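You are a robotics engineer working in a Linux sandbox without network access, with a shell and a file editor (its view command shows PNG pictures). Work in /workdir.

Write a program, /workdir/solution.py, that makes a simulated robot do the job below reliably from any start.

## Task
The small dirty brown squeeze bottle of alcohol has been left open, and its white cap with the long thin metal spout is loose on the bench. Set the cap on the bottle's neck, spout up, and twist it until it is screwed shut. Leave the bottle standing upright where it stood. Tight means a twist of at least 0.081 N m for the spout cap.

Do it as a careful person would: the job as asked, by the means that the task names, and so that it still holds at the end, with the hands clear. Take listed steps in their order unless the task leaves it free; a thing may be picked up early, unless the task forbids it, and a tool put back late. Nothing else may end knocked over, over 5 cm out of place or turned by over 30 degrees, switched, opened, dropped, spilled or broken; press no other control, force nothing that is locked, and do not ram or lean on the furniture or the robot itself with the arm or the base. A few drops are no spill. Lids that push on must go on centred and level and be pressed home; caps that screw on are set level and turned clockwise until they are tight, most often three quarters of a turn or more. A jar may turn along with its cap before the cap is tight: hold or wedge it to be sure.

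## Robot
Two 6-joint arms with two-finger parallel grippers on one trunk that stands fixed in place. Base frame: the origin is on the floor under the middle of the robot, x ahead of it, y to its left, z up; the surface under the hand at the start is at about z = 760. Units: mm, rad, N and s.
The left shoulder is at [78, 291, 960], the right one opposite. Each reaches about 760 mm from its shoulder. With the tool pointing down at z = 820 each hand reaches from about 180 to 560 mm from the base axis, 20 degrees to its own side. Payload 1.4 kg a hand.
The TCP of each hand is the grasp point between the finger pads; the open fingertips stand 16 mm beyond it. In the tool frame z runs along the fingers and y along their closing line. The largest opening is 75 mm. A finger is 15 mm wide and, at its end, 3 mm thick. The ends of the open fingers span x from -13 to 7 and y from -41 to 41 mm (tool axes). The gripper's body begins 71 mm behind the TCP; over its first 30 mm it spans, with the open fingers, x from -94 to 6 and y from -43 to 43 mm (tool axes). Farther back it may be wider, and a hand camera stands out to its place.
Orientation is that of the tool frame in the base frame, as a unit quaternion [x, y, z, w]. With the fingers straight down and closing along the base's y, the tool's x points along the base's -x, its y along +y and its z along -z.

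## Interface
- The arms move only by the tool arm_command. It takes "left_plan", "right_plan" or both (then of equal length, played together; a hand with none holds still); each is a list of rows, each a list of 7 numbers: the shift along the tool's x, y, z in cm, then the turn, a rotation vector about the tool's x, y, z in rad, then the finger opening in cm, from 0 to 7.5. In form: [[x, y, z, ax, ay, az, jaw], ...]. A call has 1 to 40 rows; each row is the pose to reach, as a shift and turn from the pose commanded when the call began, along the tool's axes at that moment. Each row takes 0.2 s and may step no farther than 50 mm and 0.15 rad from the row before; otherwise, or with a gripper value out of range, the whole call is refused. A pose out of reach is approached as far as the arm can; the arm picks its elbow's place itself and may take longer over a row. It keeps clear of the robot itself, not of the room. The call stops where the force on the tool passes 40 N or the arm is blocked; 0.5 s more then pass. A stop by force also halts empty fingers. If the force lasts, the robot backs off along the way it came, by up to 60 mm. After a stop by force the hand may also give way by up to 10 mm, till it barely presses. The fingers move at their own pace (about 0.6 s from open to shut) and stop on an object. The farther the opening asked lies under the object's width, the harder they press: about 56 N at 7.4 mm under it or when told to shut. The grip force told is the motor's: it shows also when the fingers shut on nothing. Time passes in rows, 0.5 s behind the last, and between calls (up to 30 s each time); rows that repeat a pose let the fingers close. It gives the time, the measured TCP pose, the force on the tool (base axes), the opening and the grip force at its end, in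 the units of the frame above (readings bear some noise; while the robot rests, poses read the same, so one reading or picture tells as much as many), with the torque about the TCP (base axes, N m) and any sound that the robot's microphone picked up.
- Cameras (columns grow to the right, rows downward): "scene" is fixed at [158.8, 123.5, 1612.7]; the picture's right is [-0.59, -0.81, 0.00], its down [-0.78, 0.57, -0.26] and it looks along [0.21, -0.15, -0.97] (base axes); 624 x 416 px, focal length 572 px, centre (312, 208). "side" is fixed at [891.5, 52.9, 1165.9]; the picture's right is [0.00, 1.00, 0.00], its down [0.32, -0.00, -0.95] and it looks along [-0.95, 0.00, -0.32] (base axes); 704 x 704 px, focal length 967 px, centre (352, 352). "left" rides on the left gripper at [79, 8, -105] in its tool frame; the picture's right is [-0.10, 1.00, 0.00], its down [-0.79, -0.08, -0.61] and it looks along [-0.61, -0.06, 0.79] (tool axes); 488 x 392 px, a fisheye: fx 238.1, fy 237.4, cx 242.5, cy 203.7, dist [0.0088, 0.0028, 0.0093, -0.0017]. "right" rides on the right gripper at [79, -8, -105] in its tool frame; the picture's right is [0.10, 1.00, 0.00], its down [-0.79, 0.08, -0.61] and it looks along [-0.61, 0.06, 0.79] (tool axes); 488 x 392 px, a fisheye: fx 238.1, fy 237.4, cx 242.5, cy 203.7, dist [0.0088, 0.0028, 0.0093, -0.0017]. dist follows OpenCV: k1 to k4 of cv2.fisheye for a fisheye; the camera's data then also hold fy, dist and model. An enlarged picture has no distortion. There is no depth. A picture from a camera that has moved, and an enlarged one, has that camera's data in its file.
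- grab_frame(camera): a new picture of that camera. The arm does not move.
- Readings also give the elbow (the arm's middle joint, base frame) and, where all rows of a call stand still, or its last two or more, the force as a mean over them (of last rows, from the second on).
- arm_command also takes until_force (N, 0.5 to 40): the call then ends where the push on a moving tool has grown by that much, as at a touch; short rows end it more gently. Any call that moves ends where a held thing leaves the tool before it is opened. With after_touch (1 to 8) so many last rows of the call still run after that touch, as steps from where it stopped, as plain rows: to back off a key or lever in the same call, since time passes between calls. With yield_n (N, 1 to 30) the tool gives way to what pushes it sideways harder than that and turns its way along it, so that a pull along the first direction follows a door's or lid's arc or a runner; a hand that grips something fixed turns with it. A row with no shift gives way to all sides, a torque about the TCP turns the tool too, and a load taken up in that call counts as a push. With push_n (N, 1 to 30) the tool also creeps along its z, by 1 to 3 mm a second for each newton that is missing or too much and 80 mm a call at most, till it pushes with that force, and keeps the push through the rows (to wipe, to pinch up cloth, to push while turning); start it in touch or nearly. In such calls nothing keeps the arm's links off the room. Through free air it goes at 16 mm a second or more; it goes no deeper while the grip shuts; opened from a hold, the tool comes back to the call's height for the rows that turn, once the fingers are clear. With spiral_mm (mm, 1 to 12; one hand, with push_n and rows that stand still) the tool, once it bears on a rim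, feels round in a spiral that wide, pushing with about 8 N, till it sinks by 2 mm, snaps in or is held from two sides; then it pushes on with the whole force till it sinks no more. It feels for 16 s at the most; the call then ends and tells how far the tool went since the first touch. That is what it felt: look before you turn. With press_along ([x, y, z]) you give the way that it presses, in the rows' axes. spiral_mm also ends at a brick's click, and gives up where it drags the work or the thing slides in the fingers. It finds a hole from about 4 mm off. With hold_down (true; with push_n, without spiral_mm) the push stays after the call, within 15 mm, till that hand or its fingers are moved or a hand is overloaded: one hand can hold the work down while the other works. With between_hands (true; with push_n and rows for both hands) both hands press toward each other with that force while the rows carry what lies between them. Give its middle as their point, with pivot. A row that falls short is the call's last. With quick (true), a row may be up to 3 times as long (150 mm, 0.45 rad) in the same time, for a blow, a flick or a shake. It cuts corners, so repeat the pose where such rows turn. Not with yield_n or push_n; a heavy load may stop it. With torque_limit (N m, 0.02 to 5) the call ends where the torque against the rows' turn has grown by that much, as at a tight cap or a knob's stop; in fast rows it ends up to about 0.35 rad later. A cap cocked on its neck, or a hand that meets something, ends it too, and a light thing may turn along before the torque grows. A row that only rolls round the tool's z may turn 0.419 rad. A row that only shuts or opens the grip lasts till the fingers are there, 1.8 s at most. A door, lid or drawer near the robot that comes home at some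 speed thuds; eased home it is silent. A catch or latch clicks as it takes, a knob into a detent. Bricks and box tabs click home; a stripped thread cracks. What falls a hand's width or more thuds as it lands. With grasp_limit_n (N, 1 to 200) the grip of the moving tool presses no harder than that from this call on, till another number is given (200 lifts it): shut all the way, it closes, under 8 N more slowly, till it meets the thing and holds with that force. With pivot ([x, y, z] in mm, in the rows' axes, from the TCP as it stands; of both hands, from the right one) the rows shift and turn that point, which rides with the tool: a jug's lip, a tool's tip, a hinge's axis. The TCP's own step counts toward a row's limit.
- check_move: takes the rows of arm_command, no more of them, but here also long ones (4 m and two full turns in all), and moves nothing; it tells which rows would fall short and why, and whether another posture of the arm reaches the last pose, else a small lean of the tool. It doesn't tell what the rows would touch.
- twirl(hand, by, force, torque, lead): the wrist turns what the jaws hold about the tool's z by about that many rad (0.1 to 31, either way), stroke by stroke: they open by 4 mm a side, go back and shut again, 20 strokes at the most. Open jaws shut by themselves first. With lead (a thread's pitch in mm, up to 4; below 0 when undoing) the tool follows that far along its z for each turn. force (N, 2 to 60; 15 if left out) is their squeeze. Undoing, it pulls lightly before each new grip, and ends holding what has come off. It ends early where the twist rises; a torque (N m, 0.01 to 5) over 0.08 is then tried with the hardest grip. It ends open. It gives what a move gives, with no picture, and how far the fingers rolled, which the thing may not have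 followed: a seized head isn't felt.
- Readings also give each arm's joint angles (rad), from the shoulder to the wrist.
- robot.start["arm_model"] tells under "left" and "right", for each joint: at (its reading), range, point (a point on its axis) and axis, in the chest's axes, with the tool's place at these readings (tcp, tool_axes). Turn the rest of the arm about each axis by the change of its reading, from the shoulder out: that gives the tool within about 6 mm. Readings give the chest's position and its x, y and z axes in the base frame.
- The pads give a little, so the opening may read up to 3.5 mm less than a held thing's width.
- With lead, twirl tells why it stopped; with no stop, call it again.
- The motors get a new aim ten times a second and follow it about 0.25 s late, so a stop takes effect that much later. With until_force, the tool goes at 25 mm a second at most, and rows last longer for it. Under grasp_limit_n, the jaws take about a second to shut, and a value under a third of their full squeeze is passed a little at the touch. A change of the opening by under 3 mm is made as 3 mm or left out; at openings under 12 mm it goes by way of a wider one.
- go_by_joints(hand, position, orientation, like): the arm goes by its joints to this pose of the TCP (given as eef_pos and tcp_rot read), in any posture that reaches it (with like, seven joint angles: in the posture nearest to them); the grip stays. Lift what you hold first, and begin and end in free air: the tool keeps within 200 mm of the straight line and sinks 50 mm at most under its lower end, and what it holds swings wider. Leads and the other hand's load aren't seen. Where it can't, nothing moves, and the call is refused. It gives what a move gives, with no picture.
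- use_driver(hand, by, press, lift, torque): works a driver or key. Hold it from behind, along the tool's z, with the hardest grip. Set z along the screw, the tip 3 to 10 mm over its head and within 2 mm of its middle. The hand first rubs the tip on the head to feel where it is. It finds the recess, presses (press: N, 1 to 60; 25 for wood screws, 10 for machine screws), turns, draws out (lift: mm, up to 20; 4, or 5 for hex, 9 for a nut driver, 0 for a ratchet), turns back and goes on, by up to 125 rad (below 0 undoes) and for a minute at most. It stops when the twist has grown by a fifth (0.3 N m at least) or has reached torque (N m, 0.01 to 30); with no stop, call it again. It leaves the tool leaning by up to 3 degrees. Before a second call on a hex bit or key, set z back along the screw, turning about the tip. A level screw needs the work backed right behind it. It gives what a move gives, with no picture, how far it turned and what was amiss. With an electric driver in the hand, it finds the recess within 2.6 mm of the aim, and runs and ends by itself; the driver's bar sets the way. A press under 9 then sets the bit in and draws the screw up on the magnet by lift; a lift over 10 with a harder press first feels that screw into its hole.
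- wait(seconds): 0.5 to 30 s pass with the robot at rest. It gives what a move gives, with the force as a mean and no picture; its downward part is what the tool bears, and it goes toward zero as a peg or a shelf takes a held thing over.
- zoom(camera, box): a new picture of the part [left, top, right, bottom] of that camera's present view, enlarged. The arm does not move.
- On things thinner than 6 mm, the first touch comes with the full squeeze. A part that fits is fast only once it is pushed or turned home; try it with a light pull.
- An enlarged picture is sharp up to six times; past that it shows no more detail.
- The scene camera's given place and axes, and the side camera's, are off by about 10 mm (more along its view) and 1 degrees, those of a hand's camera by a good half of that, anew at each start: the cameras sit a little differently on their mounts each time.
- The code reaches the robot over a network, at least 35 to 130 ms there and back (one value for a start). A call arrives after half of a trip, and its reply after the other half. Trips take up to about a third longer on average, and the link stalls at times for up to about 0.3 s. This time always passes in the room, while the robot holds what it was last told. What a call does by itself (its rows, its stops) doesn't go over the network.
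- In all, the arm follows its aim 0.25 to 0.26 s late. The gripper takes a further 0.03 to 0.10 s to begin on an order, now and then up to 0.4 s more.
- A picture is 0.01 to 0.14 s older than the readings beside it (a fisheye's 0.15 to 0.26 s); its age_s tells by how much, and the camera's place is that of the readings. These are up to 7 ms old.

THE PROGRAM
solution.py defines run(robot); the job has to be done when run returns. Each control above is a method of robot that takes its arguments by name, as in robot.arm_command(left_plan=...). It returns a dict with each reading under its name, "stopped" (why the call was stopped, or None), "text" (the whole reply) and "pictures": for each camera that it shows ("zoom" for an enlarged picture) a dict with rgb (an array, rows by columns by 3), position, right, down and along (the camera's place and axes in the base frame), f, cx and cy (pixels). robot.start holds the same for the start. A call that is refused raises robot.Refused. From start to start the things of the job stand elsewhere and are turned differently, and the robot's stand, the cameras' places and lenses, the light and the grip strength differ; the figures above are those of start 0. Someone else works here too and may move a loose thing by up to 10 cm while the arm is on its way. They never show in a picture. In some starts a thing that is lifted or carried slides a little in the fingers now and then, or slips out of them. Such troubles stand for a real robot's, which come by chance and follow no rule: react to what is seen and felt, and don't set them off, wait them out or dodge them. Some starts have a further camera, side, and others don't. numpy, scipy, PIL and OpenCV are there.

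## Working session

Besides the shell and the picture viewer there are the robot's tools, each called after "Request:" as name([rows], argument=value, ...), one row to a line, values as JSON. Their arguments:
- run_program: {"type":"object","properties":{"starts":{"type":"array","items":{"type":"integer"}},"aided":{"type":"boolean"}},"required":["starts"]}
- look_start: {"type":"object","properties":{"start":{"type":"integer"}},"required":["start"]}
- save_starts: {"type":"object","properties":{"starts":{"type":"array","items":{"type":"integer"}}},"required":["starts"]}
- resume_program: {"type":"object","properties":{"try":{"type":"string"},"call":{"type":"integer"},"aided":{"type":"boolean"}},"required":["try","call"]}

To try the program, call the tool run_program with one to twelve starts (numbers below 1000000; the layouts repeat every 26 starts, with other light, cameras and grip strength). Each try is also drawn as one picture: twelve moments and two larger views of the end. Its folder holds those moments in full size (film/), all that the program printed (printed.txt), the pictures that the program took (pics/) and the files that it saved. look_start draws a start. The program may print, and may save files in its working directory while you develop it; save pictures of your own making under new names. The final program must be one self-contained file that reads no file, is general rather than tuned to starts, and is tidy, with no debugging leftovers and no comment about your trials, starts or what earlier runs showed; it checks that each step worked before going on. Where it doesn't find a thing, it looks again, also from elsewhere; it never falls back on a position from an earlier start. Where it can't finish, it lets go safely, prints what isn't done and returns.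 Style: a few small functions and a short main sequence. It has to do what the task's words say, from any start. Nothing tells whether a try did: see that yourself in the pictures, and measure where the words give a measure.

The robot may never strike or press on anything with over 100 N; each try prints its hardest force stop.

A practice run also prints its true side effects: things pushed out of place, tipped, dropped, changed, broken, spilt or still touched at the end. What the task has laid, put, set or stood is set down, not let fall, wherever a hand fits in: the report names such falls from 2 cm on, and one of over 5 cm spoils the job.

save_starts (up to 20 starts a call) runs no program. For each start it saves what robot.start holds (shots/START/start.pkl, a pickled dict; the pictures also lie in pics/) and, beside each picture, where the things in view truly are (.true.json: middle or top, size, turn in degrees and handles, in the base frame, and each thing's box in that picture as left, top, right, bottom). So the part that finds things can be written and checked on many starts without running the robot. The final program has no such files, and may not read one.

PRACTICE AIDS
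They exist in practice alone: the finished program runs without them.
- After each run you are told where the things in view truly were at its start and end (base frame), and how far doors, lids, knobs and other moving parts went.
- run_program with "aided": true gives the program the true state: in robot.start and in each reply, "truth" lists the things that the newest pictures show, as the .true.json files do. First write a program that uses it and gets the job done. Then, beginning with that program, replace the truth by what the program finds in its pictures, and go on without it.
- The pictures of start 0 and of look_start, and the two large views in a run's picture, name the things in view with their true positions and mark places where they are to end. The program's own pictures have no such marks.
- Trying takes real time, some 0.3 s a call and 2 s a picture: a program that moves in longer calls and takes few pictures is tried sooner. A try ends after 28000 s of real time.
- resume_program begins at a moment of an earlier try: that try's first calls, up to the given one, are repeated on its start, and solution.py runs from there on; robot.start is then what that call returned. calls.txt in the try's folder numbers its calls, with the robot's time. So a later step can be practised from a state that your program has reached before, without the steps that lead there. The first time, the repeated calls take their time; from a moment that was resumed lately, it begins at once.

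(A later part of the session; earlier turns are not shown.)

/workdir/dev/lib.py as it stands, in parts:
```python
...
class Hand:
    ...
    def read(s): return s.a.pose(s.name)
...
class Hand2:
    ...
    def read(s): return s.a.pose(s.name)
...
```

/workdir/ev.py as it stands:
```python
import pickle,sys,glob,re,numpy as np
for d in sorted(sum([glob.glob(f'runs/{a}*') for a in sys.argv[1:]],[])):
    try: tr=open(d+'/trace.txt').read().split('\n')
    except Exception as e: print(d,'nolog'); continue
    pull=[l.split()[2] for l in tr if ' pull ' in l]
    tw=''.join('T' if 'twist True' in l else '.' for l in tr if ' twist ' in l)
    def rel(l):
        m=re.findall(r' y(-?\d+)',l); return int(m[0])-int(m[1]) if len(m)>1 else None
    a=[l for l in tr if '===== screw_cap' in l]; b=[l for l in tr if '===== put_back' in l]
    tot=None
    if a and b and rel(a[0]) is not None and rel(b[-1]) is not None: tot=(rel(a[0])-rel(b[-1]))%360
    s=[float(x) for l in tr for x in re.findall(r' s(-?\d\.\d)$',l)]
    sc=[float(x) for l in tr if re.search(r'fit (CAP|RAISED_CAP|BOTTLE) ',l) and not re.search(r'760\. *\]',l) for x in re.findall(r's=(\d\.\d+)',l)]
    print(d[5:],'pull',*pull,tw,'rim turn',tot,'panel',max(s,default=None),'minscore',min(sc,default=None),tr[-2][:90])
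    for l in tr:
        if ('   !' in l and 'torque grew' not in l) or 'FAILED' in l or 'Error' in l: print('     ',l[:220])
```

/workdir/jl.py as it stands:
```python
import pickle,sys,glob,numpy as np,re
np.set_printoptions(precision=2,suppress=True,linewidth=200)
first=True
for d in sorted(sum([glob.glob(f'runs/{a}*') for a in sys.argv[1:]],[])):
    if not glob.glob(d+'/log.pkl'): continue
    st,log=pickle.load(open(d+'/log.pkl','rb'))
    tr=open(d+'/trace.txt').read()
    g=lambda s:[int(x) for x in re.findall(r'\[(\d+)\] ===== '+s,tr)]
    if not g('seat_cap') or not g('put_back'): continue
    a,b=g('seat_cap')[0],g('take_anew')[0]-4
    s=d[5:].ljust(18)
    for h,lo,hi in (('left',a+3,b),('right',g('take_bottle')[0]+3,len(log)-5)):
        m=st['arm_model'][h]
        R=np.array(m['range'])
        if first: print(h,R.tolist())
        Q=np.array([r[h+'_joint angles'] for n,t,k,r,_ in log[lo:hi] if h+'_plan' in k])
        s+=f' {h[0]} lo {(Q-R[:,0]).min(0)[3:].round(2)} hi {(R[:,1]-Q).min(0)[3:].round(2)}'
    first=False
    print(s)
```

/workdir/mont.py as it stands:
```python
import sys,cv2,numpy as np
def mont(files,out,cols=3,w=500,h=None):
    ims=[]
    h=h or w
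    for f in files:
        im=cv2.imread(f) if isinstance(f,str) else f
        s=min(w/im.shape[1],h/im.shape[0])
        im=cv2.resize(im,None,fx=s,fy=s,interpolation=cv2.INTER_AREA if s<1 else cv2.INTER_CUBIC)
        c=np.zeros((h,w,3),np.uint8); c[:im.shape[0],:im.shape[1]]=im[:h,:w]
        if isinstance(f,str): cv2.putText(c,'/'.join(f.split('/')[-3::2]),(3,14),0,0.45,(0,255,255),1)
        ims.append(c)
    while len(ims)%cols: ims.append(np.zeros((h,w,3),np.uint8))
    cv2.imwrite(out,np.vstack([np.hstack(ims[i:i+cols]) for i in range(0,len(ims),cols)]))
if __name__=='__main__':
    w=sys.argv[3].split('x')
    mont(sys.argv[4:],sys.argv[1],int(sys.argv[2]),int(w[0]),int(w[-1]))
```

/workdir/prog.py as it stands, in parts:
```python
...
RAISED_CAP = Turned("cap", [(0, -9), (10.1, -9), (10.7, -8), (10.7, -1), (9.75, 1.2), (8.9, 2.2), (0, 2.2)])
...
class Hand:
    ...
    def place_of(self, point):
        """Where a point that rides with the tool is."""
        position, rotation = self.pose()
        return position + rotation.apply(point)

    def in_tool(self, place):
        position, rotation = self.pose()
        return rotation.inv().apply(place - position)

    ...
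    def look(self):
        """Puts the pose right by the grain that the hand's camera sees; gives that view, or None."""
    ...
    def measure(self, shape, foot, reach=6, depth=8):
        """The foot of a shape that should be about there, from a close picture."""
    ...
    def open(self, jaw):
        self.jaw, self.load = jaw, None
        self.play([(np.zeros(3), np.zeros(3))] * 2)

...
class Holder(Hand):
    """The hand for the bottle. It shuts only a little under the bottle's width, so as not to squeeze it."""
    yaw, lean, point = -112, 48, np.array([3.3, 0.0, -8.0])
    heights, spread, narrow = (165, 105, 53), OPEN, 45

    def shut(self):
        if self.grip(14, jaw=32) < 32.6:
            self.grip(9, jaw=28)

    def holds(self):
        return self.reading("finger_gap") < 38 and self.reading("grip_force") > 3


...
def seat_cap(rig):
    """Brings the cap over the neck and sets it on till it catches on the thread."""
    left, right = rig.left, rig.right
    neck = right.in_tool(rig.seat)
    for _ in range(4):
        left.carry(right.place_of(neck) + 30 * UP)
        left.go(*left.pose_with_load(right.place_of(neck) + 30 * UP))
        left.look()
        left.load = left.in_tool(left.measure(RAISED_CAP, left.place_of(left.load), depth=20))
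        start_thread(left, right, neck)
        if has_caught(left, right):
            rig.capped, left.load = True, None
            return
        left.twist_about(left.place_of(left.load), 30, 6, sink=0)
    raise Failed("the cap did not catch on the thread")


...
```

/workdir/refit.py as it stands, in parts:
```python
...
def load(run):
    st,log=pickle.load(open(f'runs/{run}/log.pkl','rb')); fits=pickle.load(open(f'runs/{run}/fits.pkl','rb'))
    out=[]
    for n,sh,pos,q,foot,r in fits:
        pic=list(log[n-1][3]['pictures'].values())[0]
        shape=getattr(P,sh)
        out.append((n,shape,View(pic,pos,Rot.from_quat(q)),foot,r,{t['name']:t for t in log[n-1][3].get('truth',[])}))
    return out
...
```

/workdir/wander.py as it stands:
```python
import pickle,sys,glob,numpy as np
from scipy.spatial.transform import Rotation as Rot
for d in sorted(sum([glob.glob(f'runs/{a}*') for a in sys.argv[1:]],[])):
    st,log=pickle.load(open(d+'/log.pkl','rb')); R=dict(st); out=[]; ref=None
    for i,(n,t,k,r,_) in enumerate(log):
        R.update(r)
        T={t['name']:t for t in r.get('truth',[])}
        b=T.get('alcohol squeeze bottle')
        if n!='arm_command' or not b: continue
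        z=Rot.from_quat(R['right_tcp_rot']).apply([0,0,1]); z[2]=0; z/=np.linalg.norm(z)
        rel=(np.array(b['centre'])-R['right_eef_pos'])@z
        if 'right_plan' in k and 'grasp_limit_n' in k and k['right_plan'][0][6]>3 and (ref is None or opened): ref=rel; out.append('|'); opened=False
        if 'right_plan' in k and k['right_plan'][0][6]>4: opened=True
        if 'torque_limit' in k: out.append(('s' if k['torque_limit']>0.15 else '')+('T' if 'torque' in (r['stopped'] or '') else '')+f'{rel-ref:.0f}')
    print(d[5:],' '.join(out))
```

Request:
run_program(starts=[1065,555019,29,33], aided=true)

```text
start 1065: the program ran to its end; ended at 404 s after 311 calls; force stops 0; side effects: none; picture: runs/057_start1065/film.png
truly, at the start (base frame, mm): alcohol squeeze bottle middle [389.0, -109.0, 802.0], turned 168.0 degrees; bottle side middle [375.0, -106.0, 797.0], slid to -0.0 (shut 0.0, open 5.0); spout cap middle [360.0, -40.0, 782.0], turned 90.0 degrees; three-wing screwdriver middle [547.0, 72.0, 822.0], turned 90.0 degrees; flat screwdriver middle [547.0, 48.0, 822.0], turned 90.0 degrees; star screwdriver middle [547.0, 24.0, 822.0], turned 90.0 degrees; screwdriver rack middle [545.0, 35.0, 794.0], turned 90.0 degrees; bottle cap middle [610.0, 165.0, 872.0], turned 30.0 degrees; customer phone middle [582.0, -158.0, 764.0], turned 88.0 degrees; alcohol refill bottle middle [610.0, 165.0, 817.0], turned 30.0 degrees; customer phone middle [585.0, -245.0, 764.0], turned 92.0 degrees; replacement battery middle [585.0, -70.0, 762.0], turned 93.0 degrees; bottle cap middle [640.0, 245.0, 892.0], turned 30.0 degrees; bit case lid middle [581.0, -365.0, 780.0], turned to -0.0 degrees (shut 0.0, open 110.0); bit case middle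 [580.0, -365.0, 769.0], turned 90.0 degrees; parts tray middle [640.0, 55.0, 767.0], turned 90.0 degrees
truly, at the end (base frame, mm): alcohol squeeze bottle middle [397.0, -113.0, 802.0], turned 155.0 degrees; spout cap middle [397.0, -113.0, 867.0], turned 155.0 degrees; bottle side middle [384.0, -107.0, 797.0], slid to -0.0 (shut 0.0, open 5.0); soldering iron middle [555.0, 333.0, 798.0], turned 90.0 degrees; iron rest middle [555.0, 360.0, 781.0], turned 90.0 degrees; bit case lid middle [581.0, -365.0, 780.0], turned to -0.0 degrees (shut 0.0, open 110.0); bit case middle [580.0, -365.0, 769.0], turned 90.0 degrees; solder reel middle [560.0, -470.0, 774.0], turned 110.0 degrees; customer phone middle [585.0, -245.0, 764.0], turned 92.0 degrees; bottle cap middle [610.0, 165.0, 872.0], turned 30.0 degrees; bottle cap middle [640.0, 245.0, 892.0], turned 30.0 degrees; three-wing screwdriver middle [547.0, 72.0, 822.0], turned 90.0 degrees; soldering iron cord middle [554.0, 542.0, 764.0]; customer phone middle [582.0, -158.0, 764.0], turned 88.0 degrees; flat screwdriver middle [547.0, 48.0, 822.0], turned 90.0 degrees; alcohol refill bottle middle [610.0, 165.0, 817.0], turned 30.0 degrees
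truly, parts that move: bottle side slides from 0 (shut) to 5 (open) mm: -0 at the start, -0 to 2.4 on the way, -0 at the end; bit case lid turns from 0 (shut) to 110 (open) degrees: -0 at the start, -0 to -0 on the way, -0 at the end
Done: the cap is screwed tight and the bottle stands where it stood.

start 555019: the program ran to its end; ended at 723 s after 587 calls; force stops 0; side effects: none; picture: runs/057_start555019/film.png
truly, at the start (base frame, mm): alcohol squeeze bottle middle [448.0, -132.0, 802.0], turned -44.0 degrees; bottle side middle [458.0, -142.0, 797.0], slid to -0.0 (shut 0.0, open 5.0); spout cap middle [410.0, 10.0, 782.0], turned 90.0 degrees; star screwdriver middle [597.0, 74.0, 822.0], turned 90.0 degrees; flat screwdriver middle [597.0, 98.0, 822.0], turned 90.0 degrees; three-wing screwdriver middle [597.0, 122.0, 822.0], turned 90.0 degrees; bit case lid middle [631.0, -315.0, 780.0], turned to -0.0 degrees (shut 0.0, open 110.0); customer phone middle [635.0, -195.0, 764.0], turned 92.0 degrees; bit case middle [630.0, -315.0, 769.0], turned 90.0 degrees; screwdriver rack middle [595.0, 85.0, 794.0], turned 90.0 degrees; customer phone middle [632.0, -108.0, 764.0], turned 88.0 degrees; solder reel middle [610.0, -420.0, 774.0], turned 110.0 degrees; jar lid middle [725.0, -290.0, 832.0], turned 100.0 degrees; replacement battery middle [635.0, -20.0, 762.0], turned 93.0 degrees; bottle cap middle [660.0, 215.0, 872.0], turned 30.0 degrees
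truly, at the end (base frame, mm): alcohol squeeze bottle middle [446.0, -127.0, 802.0], turned -22.0 degrees; spout cap middle [446.0, -127.0, 867.0], turned 162.0 degrees; bottle side middle [459.0, -132.0, 797.0], slid to -0.0 (shut 0.0, open 5.0); iron rest middle [605.0, 410.0, 781.0], turned 90.0 degrees; bottle cap middle [660.0, 215.0, 872.0], turned 30.0 degrees; three-wing screwdriver middle [597.0, 122.0, 822.0], turned 90.0 degrees; solder reel middle [610.0, -420.0, 774.0], turned 110.0 degrees; bottle cap middle [690.0, 295.0, 892.0], turned 30.0 degrees; bit case lid middle [631.0, -315.0, 780.0], turned to -0.0 degrees (shut 0.0, open 110.0); bit case middle [630.0, -315.0, 769.0], turned 90.0 degrees; flat screwdriver middle [597.0, 98.0, 822.0], turned 90.0 degrees
truly, parts that move: bottle side slides from 0 (shut) to 5 (open) mm: -0 at the start, -0 to 2.3 on the way, -0 at the end; bit case lid turns from 0 (shut) to 110 (open) degrees: -0 at the start, -0 to -0 on the way, -0 at the end
Trouble: the cap is not where it was expected.
Trouble: the cap is not where it was expected.
Done: the cap is screwed tight and the bottle stands where it stood.

start 29: the program ran to its end; ended at 432 s after 317 calls; force stops 0; side effects: none; picture: runs/057_start29/film.png
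truly, at the start (base frame, mm): alcohol squeeze bottle middle [464.0, -64.0, 802.0], turned -161.0 degrees; spout cap middle [410.0, -40.0, 782.0], turned 90.0 degrees; bottle side middle [450.0, -69.0, 797.0], slid to -0.0 (shut 0.0, open 5.0); three-wing screwdriver middle [597.0, 72.0, 822.0], turned 90.0 degrees; flat screwdriver middle [597.0, 48.0, 822.0], turned 90.0 degrees; star screwdriver middle [597.0, 24.0, 822.0], turned 90.0 degrees; screwdriver rack middle [595.0, 35.0, 794.0], turned 90.0 degrees; bottle cap middle [660.0, 165.0, 872.0], turned 30.0 degrees; alcohol refill bottle middle [660.0, 165.0, 817.0], turned 30.0 degrees; customer phone middle [632.0, -158.0, 764.0], turned 88.0 degrees
truly, at the end (base frame, mm): alcohol squeeze bottle middle [465.0, -66.0, 802.0], turned 164.0 degrees; spout cap middle [465.0, -66.0, 867.0], turned 138.0 degrees; bottle side middle [451.0, -62.0, 797.0], slid to -0.0 (shut 0.0, open 5.0); soldering iron middle [605.0, 333.0, 798.0], turned 90.0 degrees; iron rest middle [605.0, 360.0, 781.0], turned 90.0 degrees; bit case lid middle [631.0, -365.0, 780.0], turned to -0.0 degrees (shut 0.0, open 110.0); bit case middle [630.0, -365.0, 769.0], turned 90.0 degrees; solder reel middle [610.0, -470.0, 774.0], turned 110.0 degrees; customer phone middle [635.0, -245.0, 764.0], turned 92.0 degrees
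truly, parts that move: bottle side slides from 0 (shut) to 5 (open) mm: -0 at the start, -0 to 2.9 on the way, -0 at the end; bit case lid turns from 0 (shut) to 110 (open) degrees: -0 at the start, -0 to -0 on the way, -0 at the end
Done: the cap is screwed tight and the bottle stands where it stood.

start 33: the program ran to its end; ended at 346 s after 257 calls; force stops 0; side effects: none; picture: runs/057_start33/film.png
truly, at the start (base frame, mm): alcohol squeeze bottle middle [510.0, -193.0, 802.0], turned 72.0 degrees; spout cap middle [410.0, -40.0, 782.0], turned 90.0 degrees; bottle side middle [515.0, -179.0, 797.0], slid to -0.0 (shut 0.0, open 5.0); star screwdriver middle [597.0, 24.0, 822.0], turned 90.0 degrees; flat screwdriver middle [597.0, 48.0, 822.0], turned 90.0 degrees; three-wing screwdriver middle [597.0, 72.0, 822.0], turned 90.0 degrees; screwdriver rack middle [595.0, 35.0, 794.0], turned 90.0 degrees; customer phone middle [635.0, -245.0, 764.0], turned 92.0 degrees; bit case lid middle [632.0, -365.0, 780.0], turned to -0.0 degrees (shut 0.0, open 110.0); customer phone middle [632.0, -158.0, 764.0], turned 88.0 degrees; bit case middle [630.0, -365.0, 769.0], turned 90.0 degrees; bottle cap middle [660.0, 165.0, 872.0], turned 30.0 degrees; replacement battery middle [635.0, -70.0, 762.0], turned 93.0 degrees; solder reel middle [610.0, -470.0, 774.0], turned 110.0 degrees
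truly, at the end (base frame, mm): alcohol squeeze bottle middle [516.0, -188.0, 802.0], turned 68.0 degrees; spout cap middle [516.0, -188.0, 867.0], turned 152.0 degrees; bottle side middle [521.0, -175.0, 797.0], slid to -0.0 (shut 0.0, open 5.0); soldering iron middle [605.0, 333.0, 798.0], turned 90.0 degrees; iron rest middle [605.0, 360.0, 781.0], turned 90.0 degrees; bit case lid middle [632.0, -365.0, 780.0], turned to -0.0 degrees (shut 0.0, open 110.0); bit case middle [630.0, -365.0, 769.0], turned 90.0 degrees; solder reel middle [610.0, -470.0, 774.0], turned 110.0 degrees; customer phone middle [635.0, -245.0, 764.0], turned 92.0 degrees; bottle cap middle [660.0, 165.0, 872.0], turned 30.0 degrees; bottle cap middle [690.0, 245.0, 892.0], turned 30.0 degrees; three-wing screwdriver middle [597.0, 72.0, 822.0], turned 90.0 degrees; soldering iron cord middle [604.0, 542.0, 764.0]
truly, parts that move: bottle side slides from 0 (shut) to 5 (open) mm: -0 at the start, -0 to -0 on the way, -0 at the end; bit case lid turns from 0 (shut) to 110 (open) degrees: -0 at the start, -0 to -0 on the way, -0 at the end
Done: the cap is screwed tight and the bottle stands where it stood.
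```

```bash
cd /workdir; python3 ev.py 057; python3 wander.py 057; python3 jl.py 057 | tail -4; grep -h " pull " runs/057*/trace.txt | cut -c1-220; grep -B12 -A1 FAILED runs/057_start555019/trace.txt | cut -c1-170; cat ang2.py
```

```text
057_start1065 pull True ....T....TT....T. rim turn 241 panel 2.4 minscore 0.48 [311] end | cap 397,-113,844 y155 t0 bot 397,-113,760 y155 t0 s-0.0 real 581
057_start29 pull True .........TT....TT rim turn 243 panel 2.9 minscore 0.38 [317] end | cap 465,-66,844 y138 t0 bot 465,-66,760 y164 t0 s-0.0 real 611
      [90]    ! ['stopped in row 3 (right hand): the held thing left the tool; the commanded pose is now the measured one'] | cap 388,168,774 y116 t4 bot 397,75,760 y-142 t0 s2.5
      [222]    ! ['heard: click'] | cap 397,87,849 y158 t1 bot 397,87,765 y-175 t1 s2.9
      [316]    ! ['right hand out of reach, approached as far as the arm can: row 12 (row 12: joint 4 at its end (1 is at the shoulder); short by 20.'] | cap 465,-66,844 y138 t0 bot 465,-66,760 y164 t0 s-0.0
057_start33 pull True ........TTTT rim turn 240 panel -0.0 minscore 0.52 [257] end | cap 516,-188,844 y152 t0 bot 516,-188,760 y68 t0 s-0.0 real 465
057_start555019 pull True ........TT.T..T. rim turn 245 panel 2.3 minscore 0.27 [587] end | cap 446,-127,844 y162 t0 bot 446,-127,760 y-22 t0 s-0.0 real 1039
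      [98] FAILED the cap is not where it was expected | cap 398,53,878 y96 t1 bot 397,54,760 y-11 t0 s1.1
      [228] FAILED the cap is not where it was expected | cap 405,52,876 y99 t1 bot 400,54,760 y-9 t0 s1.4
057_start1065 | | 1 1 1 T1 1 1 1 1 T1 T1 s1 s1 s1 | s-0 sT-1 s-0 |
057_start29 | | 1 1 2 1 2 3 3 2 T2 T1 s3 s4 s5 | s-1 sT-1 sT0 |
057_start33 | | -0 -0 0 -0 0 0 0 T-0 T-1 sT-1 sT-2 |
057_start555019 | | | | | | 1 1 1 0 1 1 1 T1 T-0 s-0 sT-1 s-2 | s2 sT2 s1 |
057_start1065      l lo [1.39 2.18 1.07 3.29] hi [1.15 0.39 1.97 0.25] r lo [1.53 1.81 0.58 3.61] hi [0.96 1.05 2.35 0.31]
057_start29        l lo [1.39 2.14 1.09 3.21] hi [1.12 0.4  1.93 0.33] r lo [0.9  2.25 0.54 3.73] hi [1.6  0.5  2.36 0.33]
057_start33        l lo [1.2  2.26 1.07 3.24] hi [1.27 0.27 1.97 0.31] r lo [1.3  1.98 0.63 3.7 ] hi [1.35 0.83 2.32 0.37]
057_start555019    l lo [0.99 2.08 1.06 2.76] hi [1.04 0.08 1.47 0.37] r lo [1.3  1.88 0.65 2.85] hi [0.9  0.15 1.5  0.27]
[129] pull True 0.5/0.1 1.0/0.1 1.2/0.1 1.9/0.8 3.1/1.7 2.8/1.7 2.4/1.5 1.1/0.2 0.3/0.1 | cap 380,53,847 y73 t0 bot 380,53,760 y-168 t0 s2.0
[137] pull True 0.3/0.0 0.5/-0.4 0.8/-0.5 2.2/0.9 3.2/1.5 4.3/2.3 4.0/2.3 3.7/2.3 3.2/2.1 1.4/1.3 0.2/-0.2 | cap 399,77,847 y75 t0 bot 399,77,760 y-142 t0 s2.4
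[131] pull True 0.5/0.0 0.5/0.0 1.0/0.2 1.7/0.7 2.4/1.2 3.6/2.4 3.3/2.4 3.1/2.4 2.4/2.0 0.7/0.4 | cap 402,58,847 y70 t1 bot 403,58,760 y106 t1 s-0.0
[396] pull True 0.4/0.0 0.6/0.0 0.7/0.0 0.9/0.0 1.0/0.1 1.6/0.5 3.0/1.7 2.9/1.7 1.3/0.2 0.7/-0.2 | cap 402,56,847 y73 t0 bot 402,56,760 y4 t0 s2.1
[76] fit BOTTLE [392.6  46.1 760. ] d=[-4.6 -0.3 -0.2] s=0.55 | cap 391,156,775 y108 t1 bot 395,53,760 y-11 t0 s-0.0
[86] settle r n=10 e=[-0.4 -1.  -1.7]
[88] grip r 33.6 9.3 | cap 391,157,775 y108 t1 bot 396,53,760 y-11 t0 s1.2
[88] ===== steady_bottle | cap 391,157,775 y108 t1 bot 396,53,760 y-11 t0 s1.2
[90] look r True dp [  0.4 -14.3  -0.6] dq [0.9 0.5 2.5]
[91] fit BOTTLE [393.6  46.6 760.5] d=[ 1.2 -0.5  1.1] s=0.60 | cap 391,157,775 y108 t1 bot 397,54,760 y-11 t0 s1.1
[91] fit BOTTLE [393.6  46.6 760.5] d=[ 1.2 -0.5  1.1] s=0.60 | cap 391,157,775 y108 t1 bot 397,54,760 y-11 t0 s1.1
[91] ===== seat_cap | cap 391,157,775 y108 t1 bot 397,54,760 y-11 t0 s1.1
[95] carry l n=4 e=[-0.7  0.2  1.9] | cap 397,55,881 y96 t0 bot 397,54,760 y-11 t0 s1.1
[97] look l True dp [-6.6 -9.2 -0.6] dq [ 0.2 -4.7  1.1]
[98] fit RAISED_CAP [394.9  46.2 885.4] d=[ 0.5 -1.4  9.3] s=0.34 | cap 398,53,878 y96 t1 bot 397,54,760 y-11 t0 s1.1
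[98] fit RAISED_CAP [394.9  46.2 885.4] d=[ 0.5 -1.4  9.3] s=0.34 | cap 398,53,878 y96 t1 bot 397,54,760 y-11 t0 s1.1
[98] FAILED the cap is not where it was expected | cap 398,53,878 y96 t1 bot 397,54,760 y-11 t0 s1.1
[98] ===== let_go | cap 398,53,878 y96 t1 bot 397,54,760 y-11 t0 s1.1
--
[210] fit BOTTLE [396.5  46.8 759.8] d=[-0.7  0.4 -0.6] s=0.56 | cap 395,154,769 y111 t1 bot 399,54,760 y-8 t0 s-0.0
[216] settle r n=6 e=[-0.4 -0.4 -0.7]
[218] grip r 33.4 11.3 | cap 396,154,770 y111 t1 bot 399,53,760 y-9 t0 s1.4
[218] ===== steady_bottle | cap 396,154,770 y111 t1 bot 399,53,760 y-9 t0 s1.4
[220] look r True dp [  1.2 -15.1  -1.4] dq [0.9 0.6 2.4]
[221] fit BOTTLE [396.8  46.8 760.6] d=[ 0.2 -0.5  2.2] s=0.59 | cap 396,154,770 y111 t1 bot 400,54,760 y-9 t0 s1.4
[221] fit BOTTLE [396.8  46.8 760.6] d=[ 0.2 -0.5  2.2] s=0.59 | cap 396,154,770 y111 t1 bot 400,54,760 y-9 t0 s1.4
[221] ===== seat_cap | cap 396,154,770 y111 t1 bot 400,54,760 y-9 t0 s1.4
[225] carry l n=4 e=[-1.3  1.3  1.5] | cap 402,54,878 y99 t1 bot 400,54,760 y-9 t0 s1.4
[227] look l True dp [-6.7 -8.7 -1.3] dq [ 0.3 -4.7  1.1]
[228] fit RAISED_CAP [403.3  53.1 883.6] d=[3.4 7.8 7.7] s=0.28 | cap 405,52,876 y99 t1 bot 400,54,760 y-9 t0 s1.4
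[228] fit RAISED_CAP [404.2  50.4 856.2] d=[  4.2   5.2 -19.8] s=0.27 | cap 405,52,876 y99 t1 bot 400,54,760 y-9 t0 s1.4
[228] FAILED the cap is not where it was expected | cap 405,52,876 y99 t1 bot 400,54,760 y-9 t0 s1.4
[228] ===== let_go | cap 405,52,876 y99 t1 bot 400,54,760 y-9 t0 s1.4
import sys,glob,re,pickle
for d in sorted(sum([glob.glob(f'runs/{a}*') for a in sys.argv[1:]],[])):
    tr=open(d+'/trace.txt').read().split('\n')
    def rel(l):
        m=re.findall(r' y(-?\d+)',l); return int(m[0])-int(m[1]) if len(m)>1 else None
    pulls=[i for i,l in enumerate(tr) if ' pull ' in l]
    if not pulls: continue
    lo=[l for l in tr[:pulls[-1]] if 'lower l' in l][-1]
    r0=rel(lo)
    if r0 is None: continue
    tw=[(l,rel(l)) for l in tr[pulls[-1]:] if ' twist ' in l]
    print(d[5:],' '.join(('T' if 'True' in l else '')+str((r0-r)%360) for l,r in tw[7:] if r is not None),'end',(r0-rel(tr[-2]))%360 if rel(tr[-2]) is not None else None)
```

```bash
cd /workdir; python3 ang2.py 057 051; python3 - <<'E'
import pickle,cv2,numpy as np
from mont import mont
ims=[]
for d,idx in (('057_start555019',(91,98,228)),('051_start555019',(84,91,99)),):
    st,log=pickle.load(open(f'runs/{d}/log.pkl','rb'))
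    for i in idx: ims.append(log[i-1][3]['pictures']['zoom']['rgb'][...,::-1].copy())
st,log=pickle.load(open(f'runs/057_start555019/log.pkl','rb'))
ims.append(log[96][3]['pictures']['left']['rgb'][...,::-1].copy())
z=[l[3]['pictures']['zoom']['rgb'][...,::-1].copy() for l in log[350:400] if l[0]=='zoom']
ims+=z[-2:]
mont(ims,'v/a.png',3,420)
E
```

```text
051_start1065 T260 T270 T270 T270 end 270
051_start555019 257 T260 T270 270 271 271 271 T270 T270 end 270
057_start1065 249 T262 T264 270 270 270 270 T270 270 end 269
057_start29 256 T261 T263 270 270 271 271 T270 T271 end 270
057_start33 T260 T264 T270 T270 end 270
057_start555019 T261 T262 272 T270 271 272 T271 272 end 271
```

View /workdir/v/a.png

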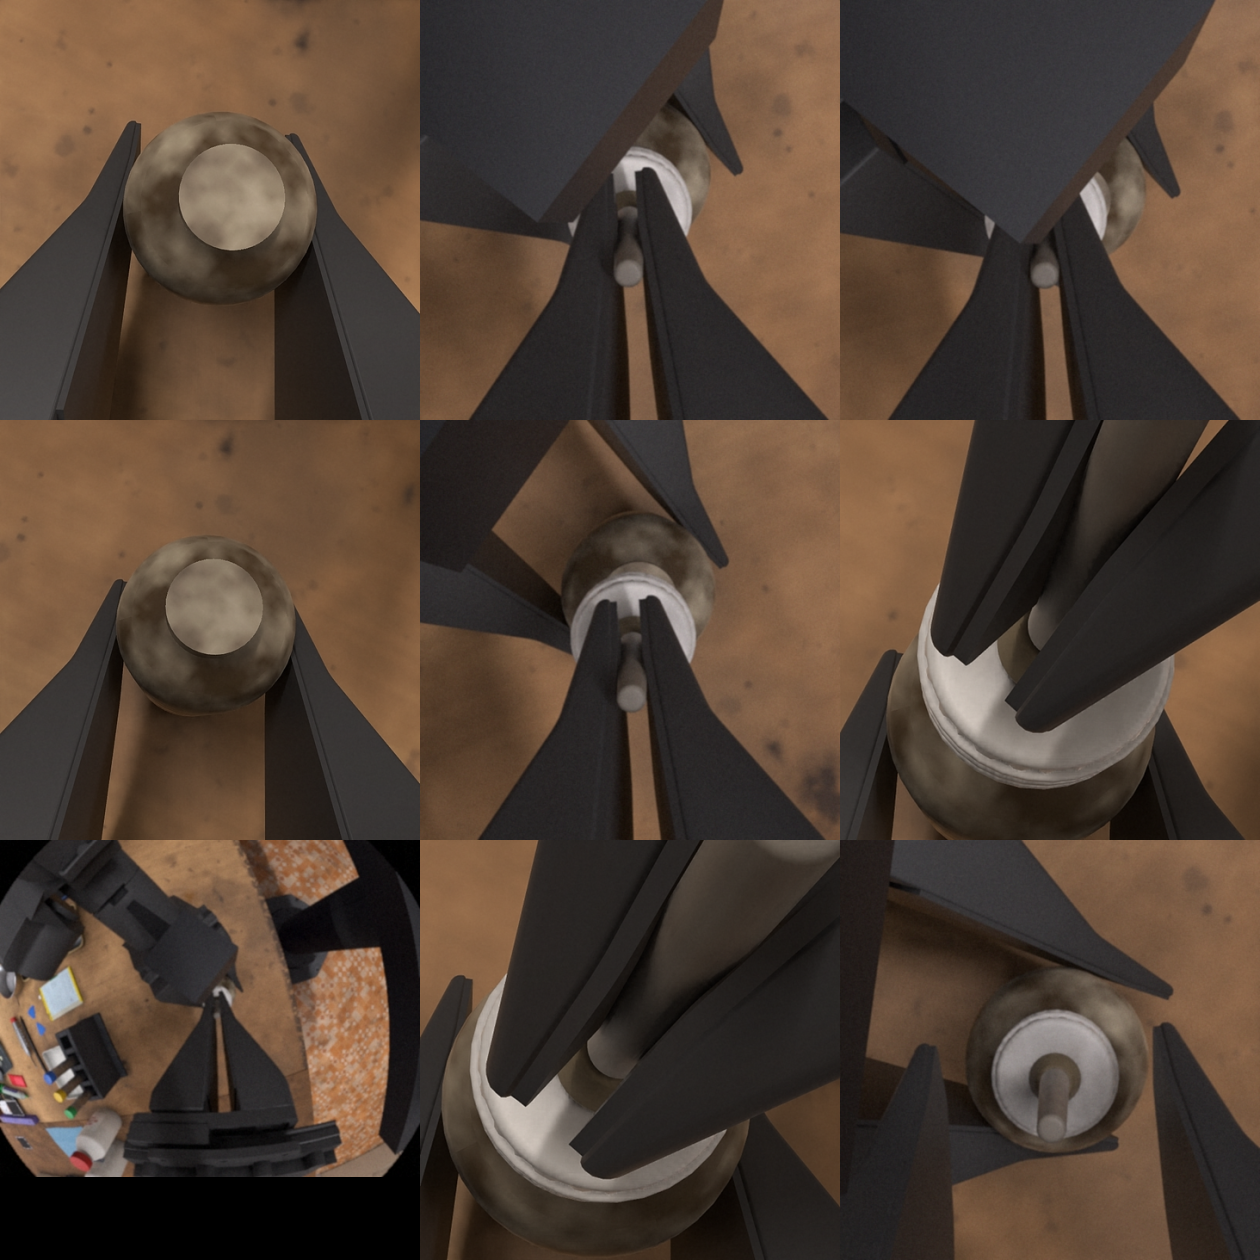

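```bash
cd /workdir; python3 - <<'E'
s=open('prog.py').read()
def rep(a,b):
    global s
    assert s.count(a)==1,a
    s=s.replace(a,b)
rep("-112, 48, np.array([3.3, 0.0, -8.0])","-109, 51, np.array([3.3, 0.0, -5.0])")
rep("(165, 105, 53)","(165, 105, 55)")
rep('''    neck = right.in_tool(rig.seat)
    for _ in range(4):
''','''    neck = right.in_tool(rig.seat)
    left.load = left.in_tool(left.measure(RAISED_CAP, left.place_of(left.load), depth=12))
    for _ in range(4):
''')
rep('''        left.look()
        left.load = left.in_tool(left.measure(RAISED_CAP, left.place_of(left.load), depth=20))
''','''        left.look()
''')
open('prog.py','w').write(s)
E
cat prog.py dev/wrap.py > solution.py; python3 -c "import solution"
```

```text
(no output)
```

Request:
run_program(starts=[555019,55,18,39,94,81], aided=true)

```text
start 555019: the program ran to its end; ended at 328 s after 253 calls; force stops 0; side effects: none; picture: runs/058_start555019/film.png
truly, at the start (base frame, mm): alcohol squeeze bottle middle [448.0, -132.0, 802.0], turned -44.0 degrees; bottle side middle [458.0, -142.0, 797.0], slid to -0.0 (shut 0.0, open 5.0); spout cap middle [410.0, 10.0, 782.0], turned 90.0 degrees; star screwdriver middle [597.0, 74.0, 822.0], turned 90.0 degrees; flat screwdriver middle [597.0, 98.0, 822.0], turned 90.0 degrees; three-wing screwdriver middle [597.0, 122.0, 822.0], turned 90.0 degrees; bit case lid middle [631.0, -315.0, 780.0], turned to -0.0 degrees (shut 0.0, open 110.0); customer phone middle [635.0, -195.0, 764.0], turned 92.0 degrees; bit case middle [630.0, -315.0, 769.0], turned 90.0 degrees; screwdriver rack middle [595.0, 85.0, 794.0], turned 90.0 degrees; customer phone middle [632.0, -108.0, 764.0], turned 88.0 degrees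; solder reel middle [610.0, -420.0, 774.0], turned 110.0 degrees; jar lid middle [725.0, -290.0, 832.0], turned 100.0 degrees; replacement battery middle [635.0, -20.0, 762.0], turned 93.0 degrees; bottle cap middle [660.0, 215.0, 872.0], turned 30.0 degrees
truly, at the end (base frame, mm): alcohol squeeze bottle middle [448.0, -126.0, 802.0], turned -52.0 degrees; spout cap middle [448.0, -126.0, 867.0], turned 154.0 degrees; bottle side middle [457.0, -138.0, 797.0], slid to -0.0 (shut 0.0, open 5.0); iron rest middle [605.0, 410.0, 781.0], turned 90.0 degrees; solder reel middle [610.0, -420.0, 774.0], turned 110.0 degrees; three-wing screwdriver middle [597.0, 122.0, 822.0], turned 90.0 degrees; bottle cap middle [660.0, 215.0, 872.0], turned 30.0 degrees; bit case lid middle [631.0, -315.0, 780.0], turned to -0.0 degrees (shut 0.0, open 110.0); bottle cap middle [690.0, 295.0, 892.0], turned 30.0 degrees; bit case middle [630.0, -315.0, 769.0], turned 90.0 degrees; flat screwdriver middle [597.0, 98.0, 822.0], turned 90.0 degrees
truly, parts that move: bottle side slides from 0 (shut) to 5 (open) mm: -0 at the start, -0 to 0.9 on the way, -0 at the end; bit case lid turns from 0 (shut) to 110 (open) degrees: -0 at the start, -0 to -0 on the way, -0 at the end
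Done: the cap is screwed tight and the bottle stands where it stood.

start 55: the program ran to its end; ended at 422 s after 301 calls; force stops 0; side effects: none; picture: runs/058_start55/film.png
truly, at the start (base frame, mm): alcohol squeeze bottle middle [464.0, -64.0, 802.0], turned -161.0 degrees; bottle side middle [451.0, -69.0, 797.0], slid to -0.0 (shut 0.0, open 5.0); spout cap middle [410.0, -40.0, 782.0], turned 90.0 degrees; three-wing screwdriver middle [597.0, 72.0, 822.0], turned 90.0 degrees; flat screwdriver middle [597.0, 48.0, 822.0], turned 90.0 degrees; star screwdriver middle [597.0, 24.0, 822.0], turned 90.0 degrees; screwdriver rack middle [595.0, 35.0, 794.0], turned 90.0 degrees; bottle cap middle [660.0, 165.0, 872.0], turned 30.0 degrees; customer phone middle [632.0, -158.0, 764.0], turned 88.0 degrees; customer phone middle [635.0, -245.0, 764.0], turned 92.0 degrees; replacement battery middle [635.0, -70.0, 762.0], turned 93.0 degrees; alcohol refill bottle middle [660.0, 165.0, 817.0], turned 30.0 degrees
truly, at the end (base frame, mm): alcohol squeeze bottle middle [464.0, -69.0, 802.0], turned 165.0 degrees; spout cap middle [464.0, -69.0, 867.0], turned 139.0 degrees; bottle side middle [450.0, -65.0, 797.0], slid to -0.0 (shut 0.0, open 5.0); soldering iron middle [605.0, 333.0, 798.0], turned 90.0 degrees; bit case lid middle [632.0, -365.0, 780.0], turned to -0.0 degrees (shut 0.0, open 110.0); iron rest middle [605.0, 360.0, 781.0], turned 90.0 degrees; bit case middle [630.0, -365.0, 769.0], turned 90.0 degrees; solder reel middle [610.0, -470.0, 774.0], turned 110.0 degrees; customer phone middle [635.0, -245.0, 764.0], turned 92.0 degrees
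truly, parts that move: bottle side slides from 0 (shut) to 5 (open) mm: -0 at the start, -0 to 2.2 on the way, -0 at the end; bit case lid turns from 0 (shut) to 110 (open) degrees: -0 at the start, -0 to -0 on the way, -0 at the end
Done: the cap is screwed tight and the bottle stands where it stood.

start 18: the program ran to its end; ended at 340 s after 251 calls; force stops 0; side effects: none; picture: runs/058_start18/film.png
truly, at the start (base frame, mm): alcohol squeeze bottle middle [497.0, -229.0, 802.0], turned -47.0 degrees; spout cap middle [410.0, -40.0, 782.0], turned 90.0 degrees; bottle side middle [507.0, -239.0, 797.0], slid to -0.0 (shut 0.0, open 5.0); star screwdriver middle [597.0, 24.0, 822.0], turned 90.0 degrees; flat screwdriver middle [597.0, 48.0, 822.0], turned 90.0 degrees; three-wing screwdriver middle [597.0, 72.0, 822.0], turned 90.0 degrees; screwdriver rack middle [595.0, 35.0, 794.0], turned 90.0 degrees; customer phone middle [635.0, -245.0, 764.0], turned 92.0 degrees; bit case lid middle [632.0, -365.0, 780.0], turned to -0.0 degrees (shut 0.0, open 110.0); bit case middle [630.0, -365.0, 769.0], turned 90.0 degrees; customer phone middle [632.0, -158.0, 764.0], turned 88.0 degrees; bottle cap middle [660.0, 165.0, 872.0], turned 30.0 degrees; solder reel middle [610.0, -470.0, 774.0], turned 110.0 degrees; replacement battery middle [635.0, -70.0, 762.0], turned 93.0 degrees
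truly, at the end (base frame, mm): alcohol squeeze bottle middle [496.0, -226.0, 802.0], turned -29.0 degrees; spout cap middle [496.0, -226.0, 867.0], turned 160.0 degrees; bottle side middle [508.0, -233.0, 797.0], slid to -0.0 (shut 0.0, open 5.0); soldering iron middle [605.0, 333.0, 798.0], turned 90.0 degrees; iron rest middle [605.0, 360.0, 781.0], turned 90.0 degrees; bit case lid middle [632.0, -365.0, 780.0], turned to -0.0 degrees (shut 0.0, open 110.0); soldering iron cord middle [604.0, 542.0, 764.0]; bit case middle [630.0, -365.0, 769.0], turned 90.0 degrees; solder reel middle [610.0, -470.0, 774.0], turned 110.0 degrees; bottle cap middle [690.0, 245.0, 892.0], turned 30.0 degrees; bottle cap middle [660.0, 165.0, 872.0], turned 30.0 degrees
truly, parts that move: bottle side slides from 0 (shut) to 5 (open) mm: -0 at the start, -0 to 2.3 on the way, -0 at the end; bit case lid turns from 0 (shut) to 110 (open) degrees: -0 at the start, -0 to -0 on the way, -0 at the end
Done: the cap is screwed tight and the bottle stands where it stood.

start 39: the program ran to its end; ended at 315 s after 242 calls; force stops 0; side effects: none; picture: runs/058_start39/film.png
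truly, at the start (base frame, mm): alcohol squeeze bottle middle [482.0, -54.0, 802.0], turned -73.0 degrees; bottle side middle [486.0, -67.0, 797.0], slid to -0.0 (shut 0.0, open 5.0); spout cap middle [460.0, 10.0, 782.0], turned 90.0 degrees; flat screwdriver middle [647.0, 98.0, 822.0], turned 90.0 degrees; star screwdriver middle [647.0, 74.0, 822.0], turned 90.0 degrees; three-wing screwdriver middle [647.0, 122.0, 822.0], turned 90.0 degrees; screwdriver rack middle [645.0, 85.0, 794.0], turned 90.0 degrees; customer phone middle [682.0, -108.0, 764.0], turned 88.0 degrees
truly, at the end (base frame, mm): alcohol squeeze bottle middle [481.0, -55.0, 802.0], turned -72.0 degrees; spout cap middle [481.0, -55.0, 867.0], turned 164.0 degrees; bottle side middle [485.0, -68.0, 797.0], slid to -0.0 (shut 0.0, open 5.0); soldering iron middle [655.0, 383.0, 798.0], turned 90.0 degrees; iron rest middle [655.0, 410.0, 781.0], turned 90.0 degrees
truly, parts that move: bottle side slides from 0 (shut) to 5 (open) mm: -0 at the start, -0 to -0 on the way, -0 at the end; bit case lid turns from 0 (shut) to 110 (open) degrees: -0 at the start, -0 to -0 on the way, -0 at the end
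Done: the cap is screwed tight and the bottle stands where it stood.

start 94: the program ran to its end; ended at 326 s after 255 calls; force stops 0; side effects: none; picture: runs/058_start94/film.png
truly, at the start (base frame, mm): alcohol squeeze bottle middle [445.0, -69.0, 802.0], turned 167.0 degrees; bottle side middle [431.0, -66.0, 797.0], slid to -0.0 (shut 0.0, open 5.0); spout cap middle [360.0, -40.0, 782.0], turned 90.0 degrees; three-wing screwdriver middle [547.0, 72.0, 822.0], turned 90.0 degrees; flat screwdriver middle [547.0, 48.0, 822.0], turned 90.0 degrees; star screwdriver middle [547.0, 24.0, 822.0], turned 90.0 degrees; screwdriver rack middle [545.0, 35.0, 794.0], turned 90.0 degrees; customer phone middle [582.0, -158.0, 764.0], turned 88.0 degrees; customer phone middle [585.0, -245.0, 764.0], turned 92.0 degrees; replacement battery middle [585.0, -70.0, 762.0], turned 93.0 degrees; bottle cap middle [610.0, 165.0, 872.0], turned 30.0 degrees; bit case lid middle [582.0, -365.0, 780.0], turned to -0.0 degrees (shut 0.0, open 110.0); alcohol refill bottle middle [610.0, 165.0, 817.0], turned 30.0 degrees; bit case middle [580.0, -365.0, 769.0], turned 90.0 degrees; bottle cap middle [640.0, 245.0, 892.0], turned 30.0 degrees
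truly, at the end (base frame, mm): alcohol squeeze bottle middle [448.0, -71.0, 802.0], turned 167.0 degrees; spout cap middle [448.0, -71.0, 867.0], turned 176.0 degrees; bottle side middle [434.0, -67.0, 797.0], slid to -0.0 (shut 0.0, open 5.0); soldering iron middle [555.0, 333.0, 798.0], turned 90.0 degrees; iron rest middle [555.0, 360.0, 781.0], turned 90.0 degrees; bit case lid middle [582.0, -365.0, 780.0], turned to -0.0 degrees (shut 0.0, open 110.0); bit case middle [580.0, -365.0, 769.0], turned 90.0 degrees; solder reel middle [560.0, -470.0, 774.0], turned 110.0 degrees; customer phone middle [585.0, -245.0, 764.0], turned 92.0 degrees; bottle cap middle [640.0, 245.0, 892.0], turned 30.0 degrees; bottle cap middle [610.0, 165.0, 872.0], turned 30.0 degrees; customer phone middle [582.0, -158.0, 764.0], turned 88.0 degrees; three-wing screwdriver middle [547.0, 72.0, 822.0], turned 90.0 degrees; distilled water bottle middle [640.0, 245.0, 827.0], turned 30.0 degrees; alcohol refill bottle middle [610.0, 165.0, 817.0], turned 30.0 degrees; jar lid middle [675.0, -340.0, 832.0], turned 100.0 degrees
truly, parts that move: bottle side slides from 0 (shut) to 5 (open) mm: -0 at the start, -0 to 2.3 on the way, -0 at the end; bit case lid turns from 0 (shut) to 110 (open) degrees: -0 at the start, -0 to -0 on the way, -0 at the end; soldering dial turns from 0 (shut) to 180 (open) degrees: 0 at the start, 0 to 0 on the way, 0 at the end
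Done: the cap is screwed tight and the bottle stands where it stood.

start 81: the program ran to its end; ended at 404 s after 291 calls; force stops 0; side effects: none; picture: runs/058_start81/film.png
truly, at the start (base frame, mm): alcohol squeeze bottle middle [464.0, -64.0, 802.0], turned -161.0 degrees; bottle side middle [451.0, -69.0, 797.0], slid to -0.0 (shut 0.0, open 5.0); spout cap middle [410.0, -40.0, 782.0], turned 90.0 degrees; three-wing screwdriver middle [597.0, 72.0, 822.0], turned 90.0 degrees; flat screwdriver middle [597.0, 48.0, 822.0], turned 90.0 degrees; star screwdriver middle [597.0, 24.0, 822.0], turned 90.0 degrees; screwdriver rack middle [595.0, 35.0, 794.0], turned 90.0 degrees; customer phone middle [632.0, -158.0, 764.0], turned 88.0 degrees; bottle cap middle [660.0, 165.0, 872.0], turned 30.0 degrees; customer phone middle [635.0, -245.0, 764.0], turned 92.0 degrees; replacement battery middle [635.0, -70.0, 762.0], turned 93.0 degrees
truly, at the end (base frame, mm): alcohol squeeze bottle middle [460.0, -65.0, 802.0], turned 168.0 degrees; spout cap middle [460.0, -65.0, 867.0], turned 146.0 degrees; bottle side middle [446.0, -62.0, 797.0], slid to -0.0 (shut 0.0, open 5.0); bit case lid middle [632.0, -365.0, 780.0], turned to -0.0 degrees (shut 0.0, open 110.0); customer phone middle [635.0, -245.0, 764.0], turned 92.0 degrees; bit case middle [630.0, -365.0, 769.0], turned 90.0 degrees; soldering iron middle [605.0, 333.0, 798.0], turned 90.0 degrees; customer phone middle [632.0, -158.0, 764.0], turned 88.0 degrees; solder reel middle [610.0, -470.0, 774.0], turned 110.0 degrees; iron rest middle [605.0, 360.0, 781.0], turned 90.0 degrees; jar lid middle [725.0, -340.0, 832.0], turned 100.0 degrees; star screwdriver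 middle [597.0, 24.0, 822.0], turned 90.0 degrees; replacement battery middle [635.0, -70.0, 762.0], turned 93.0 degrees; three-wing screwdriver middle [597.0, 72.0, 822.0], turned 90.0 degrees; bottle cap middle [660.0, 165.0, 872.0], turned 30.0 degrees; bottle cap middle [690.0, 245.0, 892.0], turned 30.0 degrees
truly, parts that move: bottle side slides from 0 (shut) to 5 (open) mm: -0 at the start, -0 to 2.1 on the way, -0 at the end; bit case lid turns from 0 (shut) to 110 (open) degrees: -0 at the start, -0 to -0 on the way, -0 at the end
Done: the cap is screwed tight and the bottle stands where it stood.
```

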